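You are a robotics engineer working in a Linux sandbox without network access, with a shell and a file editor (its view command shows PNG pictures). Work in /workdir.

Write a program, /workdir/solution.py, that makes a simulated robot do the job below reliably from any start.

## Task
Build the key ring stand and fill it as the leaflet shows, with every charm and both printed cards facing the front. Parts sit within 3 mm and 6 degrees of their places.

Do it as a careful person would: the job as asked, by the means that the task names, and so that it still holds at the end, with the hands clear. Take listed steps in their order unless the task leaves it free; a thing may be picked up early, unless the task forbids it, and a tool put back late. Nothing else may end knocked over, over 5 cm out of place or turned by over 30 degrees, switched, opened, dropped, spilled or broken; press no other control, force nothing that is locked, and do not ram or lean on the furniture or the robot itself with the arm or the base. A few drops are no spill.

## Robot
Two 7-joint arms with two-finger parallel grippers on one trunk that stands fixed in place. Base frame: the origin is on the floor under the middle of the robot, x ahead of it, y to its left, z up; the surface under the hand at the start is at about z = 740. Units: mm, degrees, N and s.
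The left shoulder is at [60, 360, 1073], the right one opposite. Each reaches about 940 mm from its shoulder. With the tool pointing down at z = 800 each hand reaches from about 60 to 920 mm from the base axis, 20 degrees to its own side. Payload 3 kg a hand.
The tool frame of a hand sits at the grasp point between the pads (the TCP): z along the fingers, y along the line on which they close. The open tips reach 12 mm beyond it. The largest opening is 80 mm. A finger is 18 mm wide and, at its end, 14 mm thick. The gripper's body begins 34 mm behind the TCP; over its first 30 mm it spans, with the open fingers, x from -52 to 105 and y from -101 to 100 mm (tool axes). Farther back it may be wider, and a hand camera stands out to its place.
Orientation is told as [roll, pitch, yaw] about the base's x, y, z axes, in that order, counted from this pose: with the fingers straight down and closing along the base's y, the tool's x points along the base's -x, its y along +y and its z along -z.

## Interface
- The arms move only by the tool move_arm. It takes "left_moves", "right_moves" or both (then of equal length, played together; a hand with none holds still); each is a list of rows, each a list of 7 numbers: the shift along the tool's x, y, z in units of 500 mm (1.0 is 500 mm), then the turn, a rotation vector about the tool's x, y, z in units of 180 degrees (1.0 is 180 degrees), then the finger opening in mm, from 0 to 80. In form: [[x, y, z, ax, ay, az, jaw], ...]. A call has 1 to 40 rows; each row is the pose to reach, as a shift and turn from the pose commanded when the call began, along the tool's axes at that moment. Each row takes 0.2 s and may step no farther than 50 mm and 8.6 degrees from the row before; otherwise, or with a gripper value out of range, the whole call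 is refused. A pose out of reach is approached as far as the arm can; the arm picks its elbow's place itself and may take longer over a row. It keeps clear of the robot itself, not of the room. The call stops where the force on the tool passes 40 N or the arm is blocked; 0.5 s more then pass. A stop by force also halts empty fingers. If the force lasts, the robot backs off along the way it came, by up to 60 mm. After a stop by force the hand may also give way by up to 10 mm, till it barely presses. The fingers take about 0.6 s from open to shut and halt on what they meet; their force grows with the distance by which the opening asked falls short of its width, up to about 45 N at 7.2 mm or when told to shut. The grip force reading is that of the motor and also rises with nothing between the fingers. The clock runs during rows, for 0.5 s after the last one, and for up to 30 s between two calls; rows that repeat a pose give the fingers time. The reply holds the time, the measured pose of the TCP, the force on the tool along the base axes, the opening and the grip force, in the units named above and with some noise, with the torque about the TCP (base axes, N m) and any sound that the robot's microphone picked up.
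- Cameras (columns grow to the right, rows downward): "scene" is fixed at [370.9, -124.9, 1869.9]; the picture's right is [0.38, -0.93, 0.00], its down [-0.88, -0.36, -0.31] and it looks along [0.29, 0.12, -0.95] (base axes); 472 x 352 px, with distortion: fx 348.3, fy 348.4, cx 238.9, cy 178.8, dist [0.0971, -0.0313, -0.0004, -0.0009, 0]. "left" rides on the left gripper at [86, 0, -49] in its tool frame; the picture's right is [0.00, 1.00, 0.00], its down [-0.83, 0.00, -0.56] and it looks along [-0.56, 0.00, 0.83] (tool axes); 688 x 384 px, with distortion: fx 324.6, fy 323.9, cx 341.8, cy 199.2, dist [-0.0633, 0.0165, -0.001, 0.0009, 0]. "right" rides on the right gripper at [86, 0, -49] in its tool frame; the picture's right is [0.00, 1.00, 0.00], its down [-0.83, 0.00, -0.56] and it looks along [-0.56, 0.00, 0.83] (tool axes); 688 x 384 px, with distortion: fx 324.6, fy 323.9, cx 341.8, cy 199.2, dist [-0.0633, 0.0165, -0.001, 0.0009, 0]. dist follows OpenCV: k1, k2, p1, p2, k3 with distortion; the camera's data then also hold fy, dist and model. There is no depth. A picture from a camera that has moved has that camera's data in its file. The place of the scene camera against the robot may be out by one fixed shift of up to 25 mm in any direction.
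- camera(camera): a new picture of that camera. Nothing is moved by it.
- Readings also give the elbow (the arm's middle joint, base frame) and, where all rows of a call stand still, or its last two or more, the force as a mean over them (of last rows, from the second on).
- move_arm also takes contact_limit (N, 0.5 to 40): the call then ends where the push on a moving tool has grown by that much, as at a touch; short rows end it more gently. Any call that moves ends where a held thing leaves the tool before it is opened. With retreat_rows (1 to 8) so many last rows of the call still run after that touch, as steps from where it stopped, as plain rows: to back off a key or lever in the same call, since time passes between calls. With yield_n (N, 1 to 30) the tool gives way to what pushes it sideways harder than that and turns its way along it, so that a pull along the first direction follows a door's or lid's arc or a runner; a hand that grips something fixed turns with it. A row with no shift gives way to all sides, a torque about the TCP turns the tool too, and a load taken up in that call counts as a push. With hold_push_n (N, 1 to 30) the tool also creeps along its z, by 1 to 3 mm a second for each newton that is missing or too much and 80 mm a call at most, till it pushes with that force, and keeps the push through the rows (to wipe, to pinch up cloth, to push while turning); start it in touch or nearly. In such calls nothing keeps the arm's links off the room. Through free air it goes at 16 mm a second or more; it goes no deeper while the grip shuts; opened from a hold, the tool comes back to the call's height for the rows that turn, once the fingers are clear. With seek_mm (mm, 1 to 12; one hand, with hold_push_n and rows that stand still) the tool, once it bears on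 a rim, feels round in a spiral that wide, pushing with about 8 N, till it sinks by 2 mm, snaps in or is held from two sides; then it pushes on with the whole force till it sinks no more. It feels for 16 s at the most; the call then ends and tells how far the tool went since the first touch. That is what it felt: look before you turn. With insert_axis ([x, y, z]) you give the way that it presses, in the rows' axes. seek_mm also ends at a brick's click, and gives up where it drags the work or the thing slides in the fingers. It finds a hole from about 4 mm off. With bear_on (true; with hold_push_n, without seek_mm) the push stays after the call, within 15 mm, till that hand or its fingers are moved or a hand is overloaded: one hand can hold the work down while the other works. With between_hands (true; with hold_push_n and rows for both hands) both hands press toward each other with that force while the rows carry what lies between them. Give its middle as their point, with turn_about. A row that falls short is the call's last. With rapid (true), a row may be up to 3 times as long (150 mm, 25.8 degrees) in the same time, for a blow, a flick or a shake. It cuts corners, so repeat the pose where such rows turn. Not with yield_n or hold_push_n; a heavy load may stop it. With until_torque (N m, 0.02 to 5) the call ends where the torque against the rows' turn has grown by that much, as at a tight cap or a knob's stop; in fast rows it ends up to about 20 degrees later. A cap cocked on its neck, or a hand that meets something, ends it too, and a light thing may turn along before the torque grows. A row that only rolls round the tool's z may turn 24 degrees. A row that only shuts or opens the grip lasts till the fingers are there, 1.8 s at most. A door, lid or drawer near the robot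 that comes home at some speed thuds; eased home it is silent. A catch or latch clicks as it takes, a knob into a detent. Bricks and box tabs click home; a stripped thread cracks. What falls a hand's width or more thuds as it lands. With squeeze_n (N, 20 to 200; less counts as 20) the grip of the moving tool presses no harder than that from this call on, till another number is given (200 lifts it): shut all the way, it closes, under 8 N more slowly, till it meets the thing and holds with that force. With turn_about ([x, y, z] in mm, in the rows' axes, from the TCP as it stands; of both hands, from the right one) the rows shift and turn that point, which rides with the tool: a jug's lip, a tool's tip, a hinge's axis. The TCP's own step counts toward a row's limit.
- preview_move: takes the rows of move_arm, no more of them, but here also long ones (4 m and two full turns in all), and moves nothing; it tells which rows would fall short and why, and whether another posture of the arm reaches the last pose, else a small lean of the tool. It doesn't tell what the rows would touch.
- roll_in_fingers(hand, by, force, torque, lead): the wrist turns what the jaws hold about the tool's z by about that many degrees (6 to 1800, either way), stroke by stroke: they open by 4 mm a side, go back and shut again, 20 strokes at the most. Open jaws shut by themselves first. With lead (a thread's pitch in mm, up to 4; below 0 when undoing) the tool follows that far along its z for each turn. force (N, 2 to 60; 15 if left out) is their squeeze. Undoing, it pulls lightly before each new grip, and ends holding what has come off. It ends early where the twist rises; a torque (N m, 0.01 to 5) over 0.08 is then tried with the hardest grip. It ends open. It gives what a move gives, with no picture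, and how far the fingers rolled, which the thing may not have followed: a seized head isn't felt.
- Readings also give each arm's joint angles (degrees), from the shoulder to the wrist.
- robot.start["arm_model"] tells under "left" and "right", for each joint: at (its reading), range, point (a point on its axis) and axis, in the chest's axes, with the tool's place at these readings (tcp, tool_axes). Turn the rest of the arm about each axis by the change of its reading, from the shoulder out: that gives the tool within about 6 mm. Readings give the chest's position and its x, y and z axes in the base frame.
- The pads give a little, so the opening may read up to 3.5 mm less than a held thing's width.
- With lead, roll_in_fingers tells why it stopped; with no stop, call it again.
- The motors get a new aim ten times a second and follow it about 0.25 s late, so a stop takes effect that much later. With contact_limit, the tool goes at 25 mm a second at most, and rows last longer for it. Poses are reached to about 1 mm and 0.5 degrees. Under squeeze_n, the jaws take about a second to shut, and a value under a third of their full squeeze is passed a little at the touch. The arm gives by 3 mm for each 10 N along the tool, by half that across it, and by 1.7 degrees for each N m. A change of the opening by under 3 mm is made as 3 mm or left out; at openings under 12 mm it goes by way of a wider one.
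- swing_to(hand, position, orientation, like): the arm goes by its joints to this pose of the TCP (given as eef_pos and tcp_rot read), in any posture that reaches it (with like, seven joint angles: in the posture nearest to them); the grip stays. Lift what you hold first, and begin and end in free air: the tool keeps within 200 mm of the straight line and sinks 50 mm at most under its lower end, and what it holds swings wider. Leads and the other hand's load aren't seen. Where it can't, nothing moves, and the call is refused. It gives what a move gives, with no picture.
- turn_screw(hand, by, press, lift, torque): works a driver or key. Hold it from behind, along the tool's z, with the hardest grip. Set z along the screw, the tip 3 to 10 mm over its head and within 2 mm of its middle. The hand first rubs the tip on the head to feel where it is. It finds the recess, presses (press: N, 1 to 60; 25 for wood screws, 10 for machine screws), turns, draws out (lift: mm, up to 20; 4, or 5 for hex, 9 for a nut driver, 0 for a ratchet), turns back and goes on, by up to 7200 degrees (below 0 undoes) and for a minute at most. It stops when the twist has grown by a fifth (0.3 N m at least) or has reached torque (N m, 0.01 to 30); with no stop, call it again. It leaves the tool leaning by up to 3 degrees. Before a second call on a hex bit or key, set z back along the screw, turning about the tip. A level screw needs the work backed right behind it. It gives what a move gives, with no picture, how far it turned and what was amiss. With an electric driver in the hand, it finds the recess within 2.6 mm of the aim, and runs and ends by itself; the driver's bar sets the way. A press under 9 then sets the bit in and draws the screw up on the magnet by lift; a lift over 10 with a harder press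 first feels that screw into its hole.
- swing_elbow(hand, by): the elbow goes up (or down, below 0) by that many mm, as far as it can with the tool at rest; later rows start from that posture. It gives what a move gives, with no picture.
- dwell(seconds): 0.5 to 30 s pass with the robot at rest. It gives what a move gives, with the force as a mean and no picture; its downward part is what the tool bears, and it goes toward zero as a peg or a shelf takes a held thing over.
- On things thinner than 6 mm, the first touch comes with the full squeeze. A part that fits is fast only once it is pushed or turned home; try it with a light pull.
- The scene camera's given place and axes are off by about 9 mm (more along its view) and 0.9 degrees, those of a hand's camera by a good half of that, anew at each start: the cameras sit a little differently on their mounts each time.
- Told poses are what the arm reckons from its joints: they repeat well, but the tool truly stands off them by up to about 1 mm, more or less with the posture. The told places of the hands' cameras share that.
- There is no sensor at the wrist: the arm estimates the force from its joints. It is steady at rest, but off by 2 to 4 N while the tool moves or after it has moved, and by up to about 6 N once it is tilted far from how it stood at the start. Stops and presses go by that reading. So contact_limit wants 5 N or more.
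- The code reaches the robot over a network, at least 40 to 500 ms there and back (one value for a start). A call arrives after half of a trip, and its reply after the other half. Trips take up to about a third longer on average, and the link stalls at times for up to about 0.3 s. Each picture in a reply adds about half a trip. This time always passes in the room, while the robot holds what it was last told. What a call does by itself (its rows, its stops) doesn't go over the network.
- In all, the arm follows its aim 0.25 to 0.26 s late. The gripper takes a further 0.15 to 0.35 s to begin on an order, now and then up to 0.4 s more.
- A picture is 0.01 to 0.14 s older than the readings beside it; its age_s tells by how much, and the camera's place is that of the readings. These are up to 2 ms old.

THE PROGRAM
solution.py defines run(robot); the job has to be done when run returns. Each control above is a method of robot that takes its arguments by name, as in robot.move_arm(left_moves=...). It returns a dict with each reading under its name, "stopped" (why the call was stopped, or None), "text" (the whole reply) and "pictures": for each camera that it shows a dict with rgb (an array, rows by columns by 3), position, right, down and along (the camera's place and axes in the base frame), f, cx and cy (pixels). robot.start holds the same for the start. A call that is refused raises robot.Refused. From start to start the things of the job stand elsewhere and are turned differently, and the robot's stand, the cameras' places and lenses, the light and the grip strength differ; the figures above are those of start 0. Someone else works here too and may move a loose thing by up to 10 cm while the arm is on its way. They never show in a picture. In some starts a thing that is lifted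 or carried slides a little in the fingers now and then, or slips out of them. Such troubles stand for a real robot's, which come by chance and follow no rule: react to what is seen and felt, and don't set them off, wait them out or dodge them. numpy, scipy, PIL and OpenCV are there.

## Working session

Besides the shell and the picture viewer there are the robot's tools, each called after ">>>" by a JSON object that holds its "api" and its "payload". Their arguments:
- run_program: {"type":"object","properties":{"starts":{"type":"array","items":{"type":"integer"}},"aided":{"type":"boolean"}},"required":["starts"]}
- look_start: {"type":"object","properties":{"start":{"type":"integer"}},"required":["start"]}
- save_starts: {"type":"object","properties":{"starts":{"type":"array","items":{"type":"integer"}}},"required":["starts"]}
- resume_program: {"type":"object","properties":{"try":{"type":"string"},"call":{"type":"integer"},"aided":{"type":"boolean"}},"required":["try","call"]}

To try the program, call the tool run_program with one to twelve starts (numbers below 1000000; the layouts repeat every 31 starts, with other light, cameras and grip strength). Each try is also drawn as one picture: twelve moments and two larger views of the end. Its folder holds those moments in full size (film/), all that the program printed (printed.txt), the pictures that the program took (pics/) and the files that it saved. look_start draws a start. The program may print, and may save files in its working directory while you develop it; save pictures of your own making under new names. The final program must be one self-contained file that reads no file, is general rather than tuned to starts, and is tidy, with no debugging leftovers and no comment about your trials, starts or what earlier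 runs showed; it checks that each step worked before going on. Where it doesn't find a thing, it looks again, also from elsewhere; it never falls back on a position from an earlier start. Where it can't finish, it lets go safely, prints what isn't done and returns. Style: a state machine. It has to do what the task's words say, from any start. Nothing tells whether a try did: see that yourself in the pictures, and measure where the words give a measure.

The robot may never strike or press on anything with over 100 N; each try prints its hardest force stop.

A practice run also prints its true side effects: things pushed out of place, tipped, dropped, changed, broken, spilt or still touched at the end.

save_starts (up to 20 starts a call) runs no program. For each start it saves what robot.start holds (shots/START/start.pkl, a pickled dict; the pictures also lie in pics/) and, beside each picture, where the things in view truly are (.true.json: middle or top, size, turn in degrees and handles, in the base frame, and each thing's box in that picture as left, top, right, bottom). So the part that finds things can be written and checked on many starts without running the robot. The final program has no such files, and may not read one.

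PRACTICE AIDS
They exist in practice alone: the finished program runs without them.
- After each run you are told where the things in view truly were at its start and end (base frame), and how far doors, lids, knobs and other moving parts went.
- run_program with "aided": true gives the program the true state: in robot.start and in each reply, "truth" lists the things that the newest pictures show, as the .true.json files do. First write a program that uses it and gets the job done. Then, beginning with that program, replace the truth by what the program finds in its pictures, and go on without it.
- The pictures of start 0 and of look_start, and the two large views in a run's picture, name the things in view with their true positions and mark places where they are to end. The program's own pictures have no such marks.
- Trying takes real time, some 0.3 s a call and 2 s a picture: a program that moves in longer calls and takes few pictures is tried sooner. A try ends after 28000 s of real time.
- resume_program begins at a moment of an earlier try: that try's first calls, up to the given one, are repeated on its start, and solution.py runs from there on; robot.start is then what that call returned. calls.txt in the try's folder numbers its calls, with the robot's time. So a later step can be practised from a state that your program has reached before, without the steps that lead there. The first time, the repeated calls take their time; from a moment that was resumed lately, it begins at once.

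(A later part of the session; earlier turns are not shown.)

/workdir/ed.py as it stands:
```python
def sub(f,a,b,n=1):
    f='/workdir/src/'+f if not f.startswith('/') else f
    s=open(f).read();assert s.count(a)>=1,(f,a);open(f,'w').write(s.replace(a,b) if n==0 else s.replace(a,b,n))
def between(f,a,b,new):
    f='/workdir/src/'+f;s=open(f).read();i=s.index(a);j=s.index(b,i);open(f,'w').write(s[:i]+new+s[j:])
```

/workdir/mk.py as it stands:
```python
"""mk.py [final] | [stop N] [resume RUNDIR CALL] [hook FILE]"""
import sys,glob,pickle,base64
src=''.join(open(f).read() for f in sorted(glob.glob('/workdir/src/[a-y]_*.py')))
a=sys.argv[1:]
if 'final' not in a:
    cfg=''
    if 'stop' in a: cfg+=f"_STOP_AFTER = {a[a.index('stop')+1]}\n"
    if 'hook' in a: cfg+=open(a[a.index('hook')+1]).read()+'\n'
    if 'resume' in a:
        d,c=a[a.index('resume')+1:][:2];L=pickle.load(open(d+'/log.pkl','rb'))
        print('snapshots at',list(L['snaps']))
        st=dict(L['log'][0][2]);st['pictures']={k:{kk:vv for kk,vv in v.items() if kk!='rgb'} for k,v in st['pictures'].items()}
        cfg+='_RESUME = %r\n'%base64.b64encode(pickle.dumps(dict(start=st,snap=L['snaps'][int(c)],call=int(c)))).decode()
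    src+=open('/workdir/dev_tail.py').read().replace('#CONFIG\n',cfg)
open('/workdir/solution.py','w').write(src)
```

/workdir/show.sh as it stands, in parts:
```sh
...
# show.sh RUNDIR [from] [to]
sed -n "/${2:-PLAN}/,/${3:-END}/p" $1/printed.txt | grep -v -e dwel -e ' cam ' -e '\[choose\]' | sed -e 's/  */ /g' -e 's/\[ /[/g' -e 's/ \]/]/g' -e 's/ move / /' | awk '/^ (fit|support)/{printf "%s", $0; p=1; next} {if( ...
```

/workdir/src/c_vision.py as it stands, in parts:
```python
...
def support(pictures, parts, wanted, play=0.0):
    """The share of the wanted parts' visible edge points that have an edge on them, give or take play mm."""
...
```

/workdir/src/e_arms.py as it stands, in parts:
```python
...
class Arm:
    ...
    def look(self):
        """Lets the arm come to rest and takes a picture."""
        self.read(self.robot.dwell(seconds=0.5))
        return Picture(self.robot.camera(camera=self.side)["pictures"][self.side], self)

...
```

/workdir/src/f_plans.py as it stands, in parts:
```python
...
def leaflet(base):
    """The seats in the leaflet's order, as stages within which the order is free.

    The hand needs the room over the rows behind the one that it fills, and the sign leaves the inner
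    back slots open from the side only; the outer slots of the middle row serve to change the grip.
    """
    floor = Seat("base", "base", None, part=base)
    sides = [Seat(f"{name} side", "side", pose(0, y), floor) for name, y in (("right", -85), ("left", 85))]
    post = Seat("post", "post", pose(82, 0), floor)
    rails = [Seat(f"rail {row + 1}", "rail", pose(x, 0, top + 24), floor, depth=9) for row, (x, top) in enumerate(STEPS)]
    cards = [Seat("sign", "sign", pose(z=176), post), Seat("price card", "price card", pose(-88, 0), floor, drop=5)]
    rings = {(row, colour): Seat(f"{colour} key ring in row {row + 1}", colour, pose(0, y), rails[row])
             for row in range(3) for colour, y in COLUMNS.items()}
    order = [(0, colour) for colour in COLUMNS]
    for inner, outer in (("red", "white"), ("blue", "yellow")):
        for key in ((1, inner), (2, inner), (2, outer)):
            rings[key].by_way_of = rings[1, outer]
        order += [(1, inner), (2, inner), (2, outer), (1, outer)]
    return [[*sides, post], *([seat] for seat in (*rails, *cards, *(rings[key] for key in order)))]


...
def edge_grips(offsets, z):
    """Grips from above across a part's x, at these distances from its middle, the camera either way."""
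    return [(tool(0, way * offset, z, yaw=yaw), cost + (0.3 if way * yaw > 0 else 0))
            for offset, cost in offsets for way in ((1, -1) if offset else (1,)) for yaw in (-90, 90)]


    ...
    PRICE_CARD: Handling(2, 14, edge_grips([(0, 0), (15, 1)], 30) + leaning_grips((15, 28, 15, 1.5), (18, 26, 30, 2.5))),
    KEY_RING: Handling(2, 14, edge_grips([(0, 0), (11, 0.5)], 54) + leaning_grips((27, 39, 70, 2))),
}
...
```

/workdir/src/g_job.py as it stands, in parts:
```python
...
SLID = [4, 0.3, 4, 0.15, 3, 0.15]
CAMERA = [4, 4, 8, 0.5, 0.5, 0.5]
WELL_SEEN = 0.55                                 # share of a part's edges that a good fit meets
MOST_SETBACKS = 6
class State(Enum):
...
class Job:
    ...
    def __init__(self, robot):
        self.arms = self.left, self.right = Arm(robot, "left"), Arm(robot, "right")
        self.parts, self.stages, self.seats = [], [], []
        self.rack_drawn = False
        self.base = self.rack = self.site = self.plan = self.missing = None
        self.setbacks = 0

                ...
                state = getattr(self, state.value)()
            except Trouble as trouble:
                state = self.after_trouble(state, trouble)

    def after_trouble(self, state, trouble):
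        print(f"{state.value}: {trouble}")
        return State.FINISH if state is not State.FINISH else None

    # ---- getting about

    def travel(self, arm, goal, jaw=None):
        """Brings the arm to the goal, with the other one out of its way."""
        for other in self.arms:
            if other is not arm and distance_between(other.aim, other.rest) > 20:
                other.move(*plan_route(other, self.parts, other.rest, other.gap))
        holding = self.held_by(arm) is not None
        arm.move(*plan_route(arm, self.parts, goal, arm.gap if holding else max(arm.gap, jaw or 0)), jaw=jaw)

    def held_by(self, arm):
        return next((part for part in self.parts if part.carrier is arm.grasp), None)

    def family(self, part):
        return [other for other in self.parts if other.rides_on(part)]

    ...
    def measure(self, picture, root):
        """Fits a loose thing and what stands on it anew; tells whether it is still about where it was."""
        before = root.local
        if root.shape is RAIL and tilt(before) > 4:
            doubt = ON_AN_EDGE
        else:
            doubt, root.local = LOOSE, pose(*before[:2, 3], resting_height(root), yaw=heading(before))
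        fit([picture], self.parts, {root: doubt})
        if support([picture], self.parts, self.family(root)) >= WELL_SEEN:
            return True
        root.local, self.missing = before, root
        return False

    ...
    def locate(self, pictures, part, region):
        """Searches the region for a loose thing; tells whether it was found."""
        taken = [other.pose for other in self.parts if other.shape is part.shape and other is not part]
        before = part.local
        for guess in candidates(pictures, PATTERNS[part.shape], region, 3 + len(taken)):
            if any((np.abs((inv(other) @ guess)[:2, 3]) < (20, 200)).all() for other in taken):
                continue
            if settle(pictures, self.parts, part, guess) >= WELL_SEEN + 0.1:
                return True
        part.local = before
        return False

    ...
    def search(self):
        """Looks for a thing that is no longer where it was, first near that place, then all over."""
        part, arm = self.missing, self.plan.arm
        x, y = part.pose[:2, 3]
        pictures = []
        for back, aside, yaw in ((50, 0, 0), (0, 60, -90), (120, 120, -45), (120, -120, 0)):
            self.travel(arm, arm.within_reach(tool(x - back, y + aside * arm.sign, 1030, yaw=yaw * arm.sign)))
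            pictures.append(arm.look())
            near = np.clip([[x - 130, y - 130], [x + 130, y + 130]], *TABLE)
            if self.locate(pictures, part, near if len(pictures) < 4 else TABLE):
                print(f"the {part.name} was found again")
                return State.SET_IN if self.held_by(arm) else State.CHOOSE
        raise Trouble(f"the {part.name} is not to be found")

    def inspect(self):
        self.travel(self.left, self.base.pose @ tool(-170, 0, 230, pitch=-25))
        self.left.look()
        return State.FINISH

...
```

```bash
cd /workdir && python - <<'EOF'
from ed import *
sub('g_job.py','''        if support([picture], self.parts, self.family(root)) >= WELL_SEEN:
            return True
''','''        enough = IN_PLACE - (0.15 if root is self.just_found else 0)
        self.just_found = None
        if support([picture], self.parts, self.family(root), play=1.0) >= enough:
            return True
''')
sub('g_job.py',"WELL_SEEN = 0.55                                 # share of a part's edges that a good fit meets",
"WELL_SEEN, IN_PLACE = 0.65, 0.78                 # share of the edges that a good fit meets from afar and near by")
sub('g_job.py',"WELL_SEEN + 0.1","WELL_SEEN",0)
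sub('g_job.py',"self.plan = self.missing = None","self.plan = self.missing = self.just_found = None")
sub('g_job.py','''                print(f"the {part.name} was found again")
''','''                print(f"the {part.name} was found again")
                self.just_found = part
''')
between('g_job.py',"    def after_trouble","    # ---- getting about",'''    def after_trouble(self, state, trouble):
        print(f"{state.value}: {trouble}")
        self.setbacks += 1
        if state is State.FINISH:
            return None
        if self.setbacks > MOST_SETBACKS or state in (State.SURVEY, State.CHOOSE):
            return State.FINISH
        arm = self.plan.arm
        if self.held_by(arm) and arm.gap < 0.3:
            return State.FINISH
        return State.SET_IN if self.held_by(arm) else State.CHOOSE

''')
sub('f_plans.py',"edge_grips([(0, 0), (11, 0.5)], 54)","edge_grips([(0, 0), (11, 0.5)], 52.5)")
sub('g_job.py',"        self.left.look()\n","        self.left.look()\n")
EOF
python t6.py 0 13 16 2>&1 | tail -20; python mk.py
cat > brief.py <<'EOF'
"""brief.py RUNDIR...: one line per errand"""
import sys,re
for d in sys.argv[1:]:
    print('==',d);cur=None;t=0
    def flush():
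        if cur: print(cur)
    state=None
    for l in open(d+'/printed.txt'):
        l=l.rstrip();s=re.sub(r'\s+',' ',l).strip().replace('[ ','[').replace(' ]',']')
        m=re.match(r'#(\d+) (\d+)s (\w+) (\w+) n(\d+)',s)
        if s.startswith('PLAN'): flush();cur=re.sub(r'key ring in row ','r',s[5:].split(' [')[0])+f' {t}s';n=0;fits=[]
        elif m:
            t=int(m[2])
            if cur and state=='[set_in]' and m[5]=='10' and abs(float(re.search(r'e \[(.*?)\]',s)[1].split()[2]))>=0 and fits: cur+=' o'
            if cur and ('stopped' in s or 'ound' in s or 'reach' in s): cur+=' !!'+s[s.index('gap'):][:110]
        elif s.startswith('['):
            state=s;fits=[]
            if s not in('[take]','[set_in]','[check]','[choose]') and cur: cur+=' '+s
        elif s.startswith('fit'): last=s;fits.append(s)
        elif s.startswith('support') and cur and fits:
            v=[float(x) for x in re.search(r'\[(.*)\]',last)[1].split()];q=float(s.split()[-1])
            if last.startswith('fit grasp'):
                k=sum(f.startswith('fit grasp') for f in fits)
                if k%2: q0=q;cur+=f' G{q:.2f}'
                elif q>q0+.1: cur+=f' SLID{q:.2f}({v[0]:.1f},{v[2]:.1f},{v[4]:.1f})'
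            elif len(fits)==1: cur+=f' {state[1]}{q:.2f}'+(f'(d{(v[0]**2+v[1]**2)**.5:.0f})' if abs(v[0])+abs(v[1])>4.5 else '')
        elif not s.startswith('#') and not s.endswith(' is in') and not s.startswith('support'):
            if cur: cur+=' | '+s[:150]
            else: print(s[:200])
    flush()
EOF
python brief.py runs/016_start0
```

```text
0 7.1s ['b', 'w', 'y', 'r', 'r', 'y', 'w', 'b', 'w', 'b', 'r', 'y'] [[711.4, -21.6, 769.1, 171.2], [795.8, -319.4, 769.7, 0.1], [702.8, 270.5, 768.7, 0.0], [629.6, -324.4, 773.7, -0.0], [686.6, -324.4, 773.6, -0.0], [528.1, -330.0, 768.1, 0.2]]
  drag right base [-2.  0. 40.  0.  0.] [n1 top839 r9 m118] 50 to [660.  -5.] 0 clear 11 0.6s
  ops 24 worst room/margin [1.76 4.48]
13 6.7s ['b', 'w', 'y', 'r', 'r', 'y', 'w', 'b', 'w', 'b', 'r', 'y'] [[768.2, 0.3, 768.9, -96.6], [845.7, -268.7, 769.0, 0.1], [752.0, 320.8, 768.5, 0.2], [736.5, -273.5, 773.5, 0.2], [679.6, -273.6, 773.5, 0.2], [617.8, -302.7, 773.5, -8.4]]
  drag left base [-2.  0. 40.  0.  0.] [n14 top1051 r9 m92] 38 to [660.   0.] 0 clear 11 0.3s
  drag left card rack [  0.   0.  52.   0. -90.] [n13 top1051 r17 m223] 4 to [716.98 320.8 ] 0 clear 67 0.1s
  ops 25 worst room/margin [1.76 4.06]
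16 7.2s ['b', 'w', 'y', 'r', 'r', 'y', 'w', 'b', 'w', 'b', 'r', 'y'] [[735.7, -29.9, 769.0, 0.0], [796.1, -319.7, 769.1, 0.1], [702.7, 270.0, 768.7, 0.1], [687.0, -324.6, 773.5, 0.1], [634.2, -358.7, 773.6, 3.1], [565.0, -215.9, 773.5, -6.9]]
  drag right base [-2.  0. 40.  0.  0.] [n1 top839 r9 m90] 5 to [715.  -5.] 0 clear 21 0.1s
  ops 25 worst room/margin [1.76 4.51]
== runs/016_start0
@25 right side -> left side 27s t0.84 s0.88 G0.91 o c0.88
@44 right side -> drag 71s t0.88 [drag] d0.88
@55 right post -> post 92s t0.85 s0.89 G0.88 c0.87
@72 right side -> right side 118s t0.88 s0.86 G0.88 c0.87
@89 right rail -> rail 1 144s t0.99 s0.90 G0.89 o o o c0.86
@109 right rail -> rail 2 177s t0.97 s0.84 G0.89 c0.88
@126 right rail -> rail 3 202s t1.00 s0.87 G0.86 c0.89
@143 left sign -> sign 227s t0.54 [search] s0.76 | the card rack was found again
@150 left sign -> sign 241s t0.53 [search] s0.72 | the card rack was found again
@156 left sign -> sign 251s t0.48 [search] s0.73 | the card rack was found again
@162 left sign -> sign 261s t0.53 [search] s0.74 | the card rack was found again
@168 left sign -> sign 271s t0.55 s0.80 G0.70 SLID0.81(-1.5,2.8,-1.9) o o o | set_in: the sign does not go in [finish] | not done: sign, price card, yellow key ring in row 1, blue key ring in row 1, red key ring in row 1, white key ring in row 1, red key ring in row 2, r | END 303.3
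```

```bash
cd /workdir; ls; wc -l src/*.py solution.py; ls runs
```

```text
brief.py
calL.npy
calR.npy
dev1.py
dev_tail.py
dev_tail_survey.py
devlib.py
ed.py
head.py
hook1.py
ik.py
lib.py
mk.py
pics
replay.py
rp.py
runs
shots
show.sh
solution.py
src
start0
t1.py
t10.py
t11.py
t12.py
t13.py
t14.py
t2.py
t3.py
t4.py
t5.py
t6.py
t7.py
t8.py
t9.py
v
   146 src/a_geometry.py
    84 src/b_kit.py
   172 src/c_vision.py
   147 src/d_search.py
   113 src/e_arms.py
   225 src/f_plans.py
   373 src/g_job.py
  1358 solution.py
  2618 total
002_start1
005_start1
006_start1
007_start15
008_start15
009_start15
009_start23
010_start9
011_start0
011_start1
011_start13
011_start16
011_start19
011_start21
011_start28
011_start5
012_start0
013_start0
014_start0
015_start0
016_start0
017_start0
```

```bash
cd /workdir; cat src/a_geometry.py src/b_kit.py
```

```text
"""Builds the key ring stand and fills it in the order of the leaflet.

The hand cameras are calibrated on the kit, and every part is measured by fitting its edges just
before it is taken and just before it is set in. Units: mm, degrees; poses are 4 x 4 matrices.
"""
import itertools
from dataclasses import dataclass
from enum import Enum

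import cv2
import numpy as np
from scipy.ndimage import gaussian_filter1d
from scipy.optimize import linear_sum_assignment
from scipy.spatial.transform import Rotation


# ------------------------------------------------------------------------------------ geometry

def pose(x=0.0, y=0.0, z=0.0, roll=0.0, pitch=0.0, yaw=0.0):
    matrix = np.eye(4)
    matrix[:3, :3] = Rotation.from_euler("xyz", [roll, pitch, yaw], degrees=True).as_matrix()
    matrix[:3, 3] = x, y, z
    return matrix


def from_vector(vector):
    """The pose made of a shift and a rotation vector."""
    matrix = pose(*vector[:3])
    matrix[:3, :3] = Rotation.from_rotvec(vector[3:], degrees=True).as_matrix()
    return matrix


def to_vector(matrix):
    return np.r_[matrix[:3, 3], Rotation.from_matrix(matrix[:3, :3]).as_rotvec(degrees=True)]


inv = np.linalg.inv
ENDLESS = 1e6
DOWNWARD = np.diag([-1.0, 1.0, -1.0, 1.0])


def tool(x=0.0, y=0.0, z=0.0, roll=0.0, pitch=0.0, yaw=0.0):
    """A pose of the tool, counted from fingers straight down."""
    return pose(x, y, z, roll, pitch, yaw) @ DOWNWARD


def raised(matrix, by):
    return pose(z=by) @ matrix


def apply(matrix, points):
    return points @ matrix[:3, :3].T + matrix[:3, 3]


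def heading(matrix):
    return np.degrees(np.arctan2(matrix[1, 0], matrix[0, 0]))


def wrapped(angle):
    return (angle + 180) % 360 - 180


def unit(vectors):
    return vectors / (np.linalg.norm(vectors, axis=-1, keepdims=True) + 1e-12)


def box(x, y, z):
    """Low and high corner of a box; a single number is a half width about zero."""
    return np.array([(-span, span) if np.isscalar(span) else span for span in (x, y, z)], float).T


class Solids:
    """A set of boxes in the base frame, for tests of sight and of clearance."""

    def __init__(self, placed_boxes):
        frames = np.array([frame for frame, boxes in placed_boxes for _ in boxes]).reshape(-1, 4, 4)
        corners = np.array([b for _, boxes in placed_boxes for b in boxes]).reshape(-1, 2, 3)
        self.axes = frames[:, :3, :3]
        self.half = (corners[:, 1] - corners[:, 0]) / 2
        self.centre = np.einsum("nij,nj->ni", self.axes, corners.mean(1)) + frames[:, :3, 3]

    def hide(self, points, eye):
        """Which of the points cannot be seen from the eye."""
        start = np.einsum("nji,nj->ni", self.axes, eye - self.centre)
        rays = np.einsum("nji,pj->pni", self.axes, points - eye, optimize=True) + 1e-9
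        middle, spread = -start / rays, self.half / np.abs(rays)
        enter, leave = (middle - spread).max(2), (middle + spread).min(2)
        return ((enter < leave) & (enter < 1) & (enter > 0)).any(1)

    def clearances(self, other):
        """For each box a lower bound of its distance from the other set; below zero in overlap."""
        offset = other.centre[None] - self.centre[:, None]
        turn = np.abs(np.einsum("aji,bjk->abik", self.axes, other.axes, optimize=True))
        mine = (np.abs(np.einsum("aji,abj->abi", self.axes, offset)) - self.half[:, None]
                - np.einsum("abik,bk->abi", turn, other.half))
        theirs = (np.abs(np.einsum("bji,abj->abi", other.axes, offset)) - other.half[None]
                  - np.einsum("abik,ai->abk", turn, self.half))
        heights = [(np.abs(solids.axes[:, 2]) * solids.half).sum(1) for solids in (self, other)]
        vertical = np.abs(offset[..., 2]) - np.add.outer(*heights)
        return np.max([mine.max(2), theirs.max(2), vertical], axis=0).min(1, initial=np.inf)


class Shape:
    """A rigid thing made of boxes less holes, with points strung along its sharp edges.

    Holes open at its top, some by way of a wider mouth. Lumps take up room and block the view.
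    Neither mouths nor lumps have edges worth measuring.
    """

    def __init__(self, boxes, holes=(), mouths=(), lumps=(), spacing=3.0):
        self.boxes, self.hollows, self.bulk = list(boxes), [*holes, *mouths], [*boxes, *lumps]
        strands = [self._strand(corners, axis, ends, spacing, is_hole)
                   for group, is_hole in ((boxes, False), (holes, True))
                   for corners in group for axis in range(3)
                   for ends in itertools.product((0, 1), repeat=2)]
        self.points, self.along, self.normals, self.widths = map(np.concatenate, zip(*strands))
        self.strand = np.repeat(np.arange(len(strands)), [len(strand[0]) for strand in strands])
        self.lookouts = self.points + 0.1 * self.normals.sum(1)
        self.lookouts[self.widths[:, 0] == ENDLESS, 2] = max(high[2] for _, high in boxes) + 0.1

    def contains(self, points):
        def within(group):
            return sum((((points > low) & (points < high)).all(-1) for low, high in group), False)
        return (within(self.boxes) > 0) & (within(self.hollows) == 0)

    def _strand(self, corners, axis, ends, spacing, is_hole):
        """Points of one box edge, its direction, and the normals and widths of its two faces."""
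        across = [k for k in range(3) if k != axis]
        low, high = corners[:, axis]
        count = max(3, int((high - low) / spacing))
        points = np.zeros((count, 3))
        points[:, axis] = low + (np.arange(count) + 1) / (count + 1) * (high - low)
        points[:, across] = corners[ends, across]
        sides = np.array(list(itertools.product((-1, 1), repeat=2)))[:, :, None] * np.eye(3)[across]
        filled = self.contains(points[:, None] + 0.05 * sides.sum(1))
        sharp = filled.sum(1) == 1
        points, inward = points[sharp], sides[filled[sharp].argmax(1)]
        widths = np.full((len(points), 2), ENDLESS)
        if not is_hole:
            steps = np.arange(0.25, 40, 0.5)[:, None]
            for face in (0, 1):
                line = (points + 0.05 * inward[:, face])[:, None] + steps * inward[:, None, 1 - face]
                widths[:, face] = 0.5 * np.cumprod(self.contains(line), axis=1).sum(1)
        return points, np.tile(np.eye(3)[axis], (len(points), 1)), -inward, widths


# ------------------------------------------------------------------------------------- the kit
# The frame of the stand lies in the middle of the base's top, x to the back and y to the left.
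# A part has its origin where it meets the rim of its seat; a rail has it on its top.

BOARD_Z = 749.0
DECK_Z = BOARD_Z + 20          # top of the base and of the parts holder
SEAT_DEPTH = 12.0              # of every slot and hole
STEPS = ((-48.0, 14.0), (0.0, 42.0), (48.0, 70.0))     # x and height, from the front
COLUMNS = {"yellow": 85.5, "blue": 28.5, "red": -28.5, "white": -85.5}
CARD_COLOURS = {"yellow": (0.50, 0.41, 0.09), "blue": (0.21, 0.33, 0.46),
                "red": (0.66, 0.18, 0.16), "white": (0.36, 0.34, 0.30)}
RACK_ROWS = (-112.5, -37.5, 37.5, 112.5)
RACK_COLUMNS = (-96.0, -32.0, 32.0, 96.0)


def slot(x, y, across, along, heights=(-SEAT_DEPTH, 0)):
    return box((x - across / 2, x + across / 2), (y - along / 2, y + along / 2), heights)


BASE = Shape([box(102, 125, (-20, 0))],
             [slot(0, 85, 81, 10), slot(0, -85, 81, 10), slot(82, 0, 17, 17), slot(-88, 0, 3.2, 61.5)])
SIDE = Shape([box(40, 4.5, (-SEAT_DEPTH, 0))]
             + [box((max(x - 24, -68), min(x + 24, 68)), 4.5, (0, top)) for x, top in STEPS]
             + [box((x - 6, x + 6), 4.5, (top, top + 7)) for x, top in STEPS]
             + [box((x - 4, x + 4), 2.5, (top + 7, top + 9)) for x, top in STEPS], spacing=2.0)
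POST = Shape([box(8, 8, (-10, 158)), box(8, 68, (158, 176))], [slot(0, 0, 2.8, 131, (164, 174.5))],
             [slot(0, 0, 5.4, 134, (174.5, 176))], lumps=[box(6, 6, (-SEAT_DEPTH, -10))], spacing=2.0)
RAIL = Shape([box(13, 120, (-24, 0))], [slot(0, y, 2.8, 47, (-SEAT_DEPTH, -1.5)) for y in COLUMNS.values()],
             [slot(0, y, 5.2, 50, (-1.5, 0)) for y in COLUMNS.values()])
SIGN = Shape([box(1, 65, (-SEAT_DEPTH, 44))], spacing=2.0)
PRICE_CARD = Shape([box(1, 30, (-SEAT_DEPTH, 26))], spacing=2.0)
KEY_RING = Shape([box(1, 23, (-SEAT_DEPTH, 54))], spacing=2.0,
                 lumps=[box((-10, -1), 11, (4, 26)), box((-4, -1), 9, (26, 41))])
HOLDER = Shape([box(60, 115, (-20, 0))], [slot(0, 90, 81, 10), slot(0, 20, 81, 10), slot(0, -60, 17, 17)])
RACK_SLOTS = [(RACK_ROWS[3], 50, 131.5), (RACK_ROWS[3], -85, 61.5),
              *((x, y, 47.5) for x in RACK_ROWS[:3] for y in RACK_COLUMNS)]
RACK = Shape([box((x - 11, x + 11), 128, (-19, 0)) for x in RACK_ROWS] + [box(112.5, 128, (-19, -13))],
             [slot(x, y, 3.2, length, (-10, 0)) for x, y, length in RACK_SLOTS])


def tipped(lean):
    """Tips a part forward about its foot."""
    return pose(z=-SEAT_DEPTH, pitch=-lean) @ pose(z=SEAT_DEPTH)


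class Part:
    """A thing that lies loose (no carrier), sits in another thing, or is held by an arm."""

    def __init__(self, name, shape, local, carrier=None, lean=0.0):
        self.name, self.shape = name, shape
        self.put(local, carrier, lean)

    def put(self, local, carrier, lean=0.0):
        """lean is how far the part tips forward in its slot until the fingers right it."""
        self.local, self.carrier, self.lean = local @ tipped(lean), carrier, lean

    @property
    def upright(self):
        return self.pose @ tipped(-self.lean)

    @property
    def pose(self):
        return self.local if self.carrier is None else self.carrier.pose @ self.local

    def rides_on(self, other):
        carrier = self.carrier
        return self is other or carrier is other or (isinstance(carrier, Part) and carrier.rides_on(other))

    @property
    def root(self):
        return self.carrier.root if isinstance(self.carrier, Part) else self


def hand_boxes(gap):
    """The room that a hand takes up, in its tool frame."""
    half = gap / 2
    fingers = [box(width, sorted((side * half, side * (half + thickness))), height)
               for side in (-1, 1)
               for width, thickness, height in ((9, 14, (-7, 12)), (10.5, 20, (-19, -7)), (10.5, 24, (-34, -19)))]
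    return [*fingers, box(19, 101, (-107, -34)), box((-52, -30), 17, (-80, -44)),
            box((76, 106), 14, (-80, -49)), box((19, 91), 9, (-100, -62)),
            box(44, 44, (-260, -108)), box(26, (-90, 101), (-150, -107))]
```

```bash
cd /workdir; cat src/g_job.py
```

```text
# --------------------------------------------------------------------------- the state machine

LOOSE = [3, 3, 0.7, 0.15, 0.15, 1.0]             # doubts: mm along and degrees about x, y, z
ON_AN_EDGE = [2, 3, 1, 0.5, 2, 1]
IN_SEAT = [0.8, 0.8, 0.5, 0.3, 0.5, 0.3]
ASKEW = [1.5, 1.5, 3, 2, 2, 1]
IN_FINGERS = [0.6, 0.3, 0.6, 0.15, 0.3, 0.15]
SLID = [4, 0.3, 4, 0.15, 3, 0.15]
CAMERA = [4, 4, 8, 0.5, 0.5, 0.5]
WELL_SEEN, IN_PLACE = 0.65, 0.78                 # share of the edges that a good fit meets from afar and near by
MOST_SETBACKS = 6


class State(Enum):
    SURVEY = "survey"
    CHOOSE = "choose"
    TAKE = "take"
    DRAG = "drag"
    SET_IN = "set_in"
    CHECK = "check"
    SEARCH = "search"
    INSPECT = "inspect"
    FINISH = "finish"


def angle_between(first, second):
    return np.linalg.norm(to_vector(inv(first) @ second)[3:])


def tilt(matrix):
    return np.degrees(np.arccos(np.clip(matrix[2, 2], -1, 1)))


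def resting_height(part):
    return BOARD_Z - min(low[2] for low, _ in part.shape.bulk)


def distance_between(first, second):
    return np.linalg.norm((first - second)[:3, 3])


class Job:
    """Each state is a method that does one step and names the next state."""

    def __init__(self, robot):
        self.arms = self.left, self.right = Arm(robot, "left"), Arm(robot, "right")
        self.parts, self.stages, self.seats = [], [], []
        self.rack_drawn = False
        self.base = self.rack = self.site = self.plan = self.missing = self.just_found = None
        self.setbacks = 0

    def run(self):
        state = State.SURVEY
        while state is not None:
            try:
                state = getattr(self, state.value)()
            except Trouble as trouble:
                state = self.after_trouble(state, trouble)

    def after_trouble(self, state, trouble):
        print(f"{state.value}: {trouble}")
        self.setbacks += 1
        if state is State.FINISH:
            return None
        if self.setbacks > MOST_SETBACKS or state in (State.SURVEY, State.CHOOSE):
            return State.FINISH
        arm = self.plan.arm
        if self.held_by(arm) and arm.gap < 0.3:
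            return State.FINISH
        return State.SET_IN if self.held_by(arm) else State.CHOOSE

    # ---- getting about

    def travel(self, arm, goal, jaw=None):
        """Brings the arm to the goal, with the other one out of its way."""
        for other in self.arms:
            if other is not arm and distance_between(other.aim, other.rest) > 20:
                other.move(*plan_route(other, self.parts, other.rest, other.gap))
        holding = self.held_by(arm) is not None
        arm.move(*plan_route(arm, self.parts, goal, arm.gap if holding else max(arm.gap, jaw or 0)), jaw=jaw)

    def held_by(self, arm):
        return next((part for part in self.parts if part.carrier is arm.grasp), None)

    def family(self, part):
        return [other for other in self.parts if other.rides_on(part)]

    # ---- measuring

    def add(self, *arguments, **named):
        self.parts.append(Part(*arguments, **named))
        return self.parts[-1]

    def measure(self, picture, root):
        """Fits a loose thing and what stands on it anew; tells whether it is still about where it was."""
        before = root.local
        if root.shape is RAIL and tilt(before) > 4:
            doubt = ON_AN_EDGE
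        else:
            doubt, root.local = LOOSE, pose(*before[:2, 3], resting_height(root), yaw=heading(before))
        fit([picture], self.parts, {root: doubt})
        enough = IN_PLACE - (0.15 if root is self.just_found else 0)
        self.just_found = None
        if support([picture], self.parts, self.family(root), play=1.0) >= enough:
            return True
        root.local, self.missing = before, root
        return False

    def refit(self, picture, part, near, far):
        """Fits a part that has some play; it counts as far from where it was only if that is plain to see."""
        before, results = part.local, []
        seen = self.family(part) if part.shape is None else [part]
        for doubt, search, favour in ((near, False, 0), (far, True, -0.15)):
            part.local = before
            fit([picture], self.parts, {part: doubt}, search=search)
            results.append((support([picture], self.parts, seen) + favour, part.local))
        quality, part.local = max(results, key=lambda result: result[0])
        return quality

    def seen_pose(self, picture, part):
        """Where one picture shows a part that stands in a seat, and how well."""
        nominal = part.local
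        quality = self.refit(picture, part, IN_SEAT, ASKEW)
        seen, part.local = part.pose, nominal
        return seen, quality

    def locate(self, pictures, part, region):
        """Searches the region for a loose thing; tells whether it was found."""
        taken = [other.pose for other in self.parts if other.shape is part.shape and other is not part]
        before = part.local
        for guess in candidates(pictures, PATTERNS[part.shape], region, 3 + len(taken)):
            if any((np.abs((inv(other) @ guess)[:2, 3]) < (20, 200)).all() for other in taken):
                continue
            if settle(pictures, self.parts, part, guess) >= WELL_SEEN:
                return True
        part.local = before
        return False

    # ---- states

    def survey(self):
        """Looks over the table, calibrates both cameras on the kit, and finds every part."""
        pictures = {arm: [] for arm in self.arms}
        for x, aside, z, yaw in ((540, 270, 1040, 0), (690, 175, 1010, 50), (690, 175, 1010, -20),
                                 (690, 175, 1010, -90), (690, 175, 1010, -160)):
            paths = {}
            for arm in self.arms:
                goal, arm.jaw = tool(x, aside * arm.sign - 25, z, yaw=yaw * arm.sign), 14
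                paths[arm] = arm.path((goal, FAST)) + [goal]
            drive(paths)
            for arm in self.arms:
                pictures[arm].append(arm.look())
        self.parts = []
        self.base = self.add("base", BASE, np.eye(4))
        guess = candidates(sum(pictures.values(), []), PATTERNS[BASE], TABLE, 1)[0]
        for arm in self.arms:
            self.base.local = guess
            fit(pictures[arm], self.parts, {self.base: [4, 4, 0.3, 0.05, 0.05, 1.5]}, CAMERA)
        if settle(pictures[self.right], self.parts, self.base, self.base.local) < WELL_SEEN:
            raise Trouble("the base is not to be seen")
        self.find_kit(pictures)
        for arm in self.arms:
            roots = {part: LOOSE for part in self.parts if part.carrier is None and part.shape is not RAIL}
            fit(pictures[arm], self.parts, roots, CAMERA, search=False)
        self.tell_colours(pictures[self.left])
        self.stages = leaflet(self.base)
        self.seats = sum(self.stages, [])
        return State.CHOOSE

    def find_kit(self, pictures):
        holder = self.add("parts holder", HOLDER, np.eye(4))
        for y in (90, 20):
            self.add("side", SIDE, pose(0, y), holder)
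        self.add("post", POST, pose(0, -60, yaw=90), holder)
        self.rack = self.add("card rack", RACK, np.eye(4))
        cards = [("sign", SIGN, 0), ("price card", PRICE_CARD, 0)] + 12 * [("key ring", KEY_RING, CARD_LEAN)]
        for (name, shape, lean), (x, y, _) in zip(cards, RACK_SLOTS):
            self.add(name, shape, pose(x, y, 2), self.rack, lean)
        rails = [self.add("rail", RAIL, np.eye(4)) for _ in STEPS]
        for part in (holder, self.rack, *rails):
            order = self.arms if part is self.rack else self.arms[::-1]
            if not any(self.locate(pictures[arm], part, TABLE) for arm in order):
                raise Trouble(f"the {part.name} is not to be seen")

    def tell_colours(self, pictures):
        """Names each key ring after the colour of its card; there are three of each."""
        rings = [part for part in self.parts if part.shape is KEY_RING]
        colours = [face_colour(pictures, self.parts, ring) for ring in rings]
        if any(colour is None for colour in colours):
            raise Trouble("not every key ring is to be seen")
        names = [name for name in CARD_COLOURS for _ in STEPS]
        misfit = np.linalg.norm(np.array(colours)[:, None] - [CARD_COLOURS[name] for name in names], axis=2)
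        for ring, index in zip(rings, linear_sum_assignment(misfit ** 2)[1]):
            ring.name = names[index]

    def due(self):
        """The empty seats of the first stage that has any."""
        empty = ([seat for seat in stage if seat.part is None] for stage in self.stages)
        return next(filter(None, empty), [])

    def choose(self):
        """Picks the next errand."""
        due = self.due()
        if not due:
            return State.INSPECT
        self.plan = self.plan_for_base()
        for name in dict.fromkeys(seat.wants for seat in due):
            self.plan = self.plan or self.plan_for([seat for seat in due if seat.wants == name])
        self.plan = self.plan or self.plan_for_rack(due[0])
        if self.plan is None:
            raise Trouble(f"no way to put in the {due[0].label}")
        return State.TAKE

    def plan_for_base(self):
        """With one side in it for a handle, the base is turned to face the robot and drawn near."""
        handles = [seat.part for seat in self.seats if seat.part is not None]
        if len(handles) != 1:
            return None
        if self.site is None:
            self.site = building_site(self.base, self.parts)
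        if abs(heading(self.base.pose)) < 2.5 and np.linalg.norm(self.base.pose[:2, 3] - self.site) < 6:
            return None
        return plan_drag(self.arms, self.parts, handles, ways_to_site(self.base, self.parts, self.site))

    def offered_for(self, seat):
        """The parts that could go into a seat; one that waits in the stand for a new grip comes first."""
        seated = [other.part for other in self.seats]
        offered = [part for part in self.parts if part.name == seat.wants and part not in seated]
        return [part for part in offered if part.root is self.base] or offered

    def plan_for(self, seats):
        offered, halfway = self.offered_for(seats[0]), seats[0].by_way_of
        plan = plan_transfer(self.arms, self.parts, offered, seats)
        if plan is None and halfway is not None and offered[0].root is not self.base:
            plan = plan_transfer(self.arms, self.parts, offered, [halfway])
        return plan

    def plan_for_rack(self, seat):
        """A rack with a card that is out of reach is drawn a little nearer by a card in its middle."""
        if self.rack_drawn or self.offered_for(seat)[0].root is not self.rack:
            return None
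        self.rack_drawn = True
        x, y = self.rack.pose[:2, 3]
        yaw = heading(self.rack.pose)
        cards = sorted(self.family(self.rack)[1:], key=lambda card: abs(card.local[1, 3]) + card.local[0, 3] / 10)
        return plan_drag(self.arms, self.parts, cards[:2], [level_way((x, y, yaw), (x - 35, y, yaw))])

    def take(self):
        """Looks at the part from close by, grips it and, unless it is a handle, lifts it out."""
        plan = self.plan
        arm, part, handling = plan.arm, plan.part, plan.handling
        planned = plan.taking
        self.travel(arm, backed_off(planned, 30), jaw=handling.opening)
        picture = arm.look()
        if not self.measure(picture, part.root):
            return State.SEARCH
        if distance_between(plan.taking, planned) > 5 or angle_between(plan.taking, planned) > 3:
            return State.CHOOSE
        target = plan.taking
        firm = part if part.shape in (SIDE, POST, RAIL) else part.carrier
        if firm.carrier is not None:
            target = self.seen_pose(picture, firm)[0] @ inv(firm.pose) @ target
        arm.move((backed_off(target, 20), CAREFUL), (target, SLOW))
        arm.move(jaw=0)
        if not -2.0 < arm.gap - handling.thickness < 0.7 or arm.gap < 0.5:
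            arm.move(jaw=handling.opening)
            arm.move((backed_off(target, 30), CAREFUL))
            raise Trouble(f"the fingers did not close on the {part.name}")
        if plan.drag:
            return State.DRAG
        local = inv(plan.grip)
        local[[0, 2], 3] += (inv(arm.pose) @ target)[[0, 2], 3]
        arm.grasp.local = np.eye(4)
        part.put(local, arm.grasp)
        arm.move((raised(target, SEAT_DEPTH + HOVER), SLOW))
        return State.SET_IN

    def drag(self):
        """Slides a carrier over the board by the part that stands in it."""
        arm, carrier = self.plan.arm, self.plan.part.root
        hold = inv(carrier.pose) @ arm.aim
        drive({arm: [place @ hold for place in self.plan.drag]})
        carrier.local = self.plan.drag[-1]
        self.let_go(arm)
        return State.CHOOSE if self.measure(arm.look(), carrier) else State.SEARCH

    def let_go(self, arm):
        arm.move(jaw=self.plan.handling.opening)
        arm.move((backed_off(arm.aim, 30), CAREFUL))

    def set_in(self):
        """Carries the held part over its seat, measures both, feels the part in and lets it go."""
        arm, part, seat = self.plan.arm, self.plan.part, self.plan.seat
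        self.travel(arm, raised(seat.pose @ inv(arm.grasp.local @ part.local), seat.depth + HOVER))
        picture = arm.look()
        before = seat.pose
        if not self.measure(picture, self.base):
            return State.SEARCH
        if distance_between(seat.pose, before) > 5:
            return State.SET_IN
        host, target = seat.host.part, seat.pose
        if host is not self.base:
            target = self.seen_pose(picture, host)[0] @ seat.local
        self.refit(picture, arm.grasp, IN_FINGERS, SLID)
        if not self.feel_in(arm, target @ inv(arm.grasp.local @ part.local), seat):
            raise Trouble(f"the {seat.label} does not go in")
        part.put(seat.local, host, CARD_LEAN if part.shape is KEY_RING else 0)
        self.let_go(arm)
        return State.CHECK

    def feel_in(self, arm, goal, seat):
        """Lowers the part a little past the rim, circles there until it sinks, and pushes it home."""
        def height():
            return arm.pose[2, 3] - goal[2, 3]

        lag = (arm.pose - arm.aim)[:2, 3]
        arm.move((raised(pose(*-lag) @ goal, seat.depth + 2.5), SLOW))
        aim = pose(*-(lag + (arm.pose - arm.aim)[:2, 3]) / 2) @ goal
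        pressing = raised(aim, seat.depth - 5.5)
        arm.move((pressing, CREEP))
        for radius in self.plan.handling.circles:
            if height() > seat.depth - 3.8:
                drive({arm: [pose(yaw=angle) @ pose(radius) @ pose(yaw=-angle) @ pressing
                             for angle in range(0, 361, 45)] + [pressing]})
        if height() <= seat.depth - 3.8:
            for push in (2.5, 6, 10) if not seat.drop else (-seat.drop,):
                arm.move((raised(aim, -push), CREEP))
                if height() < seat.drop + 2:
                    arm.move((raised(aim, height() - 0.3), SLOW))
                    return True
        arm.move((raised(aim, seat.depth + HOVER), SLOW))
        return False

    def check(self):
        """Makes sure from a picture that the part sits in its seat."""
        arm, part, seat = self.plan.arm, self.plan.part, self.plan.seat
        picture = arm.look()
        self.measure(picture, self.base)
        found, quality = self.seen_pose(picture, part)
        if any(seat is due for due in self.due()):
            seat.part = part
            print(f"{seat.label} is in")
        return State.CHOOSE

    def search(self):
        """Looks for a thing that is no longer where it was, first near that place, then all over."""
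        part, arm = self.missing, self.plan.arm
        x, y = part.pose[:2, 3]
        pictures = []
        for back, aside, yaw in ((50, 0, 0), (0, 60, -90), (120, 120, -45), (120, -120, 0)):
            self.travel(arm, arm.within_reach(tool(x - back, y + aside * arm.sign, 1030, yaw=yaw * arm.sign)))
            pictures.append(arm.look())
            near = np.clip([[x - 130, y - 130], [x + 130, y + 130]], *TABLE)
            if self.locate(pictures, part, near if len(pictures) < 4 else TABLE):
                print(f"the {part.name} was found again")
                self.just_found = part
                return State.SET_IN if self.held_by(arm) else State.CHOOSE
        raise Trouble(f"the {part.name} is not to be found")

    def inspect(self):
        self.travel(self.left, self.base.pose @ tool(-170, 0, 230, pitch=-25))
        self.left.look()
        return State.FINISH

    def finish(self):
        for arm in self.arms:
            arm.move(*plan_route(arm, self.parts, arm.rest, arm.gap))
        undone = [seat.label for seat in self.seats if seat.part is None]
        print("not done: " + ", ".join(undone) if undone or not self.seats else "the stand is built and filled")


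def run(robot):
    Job(robot).run()
```

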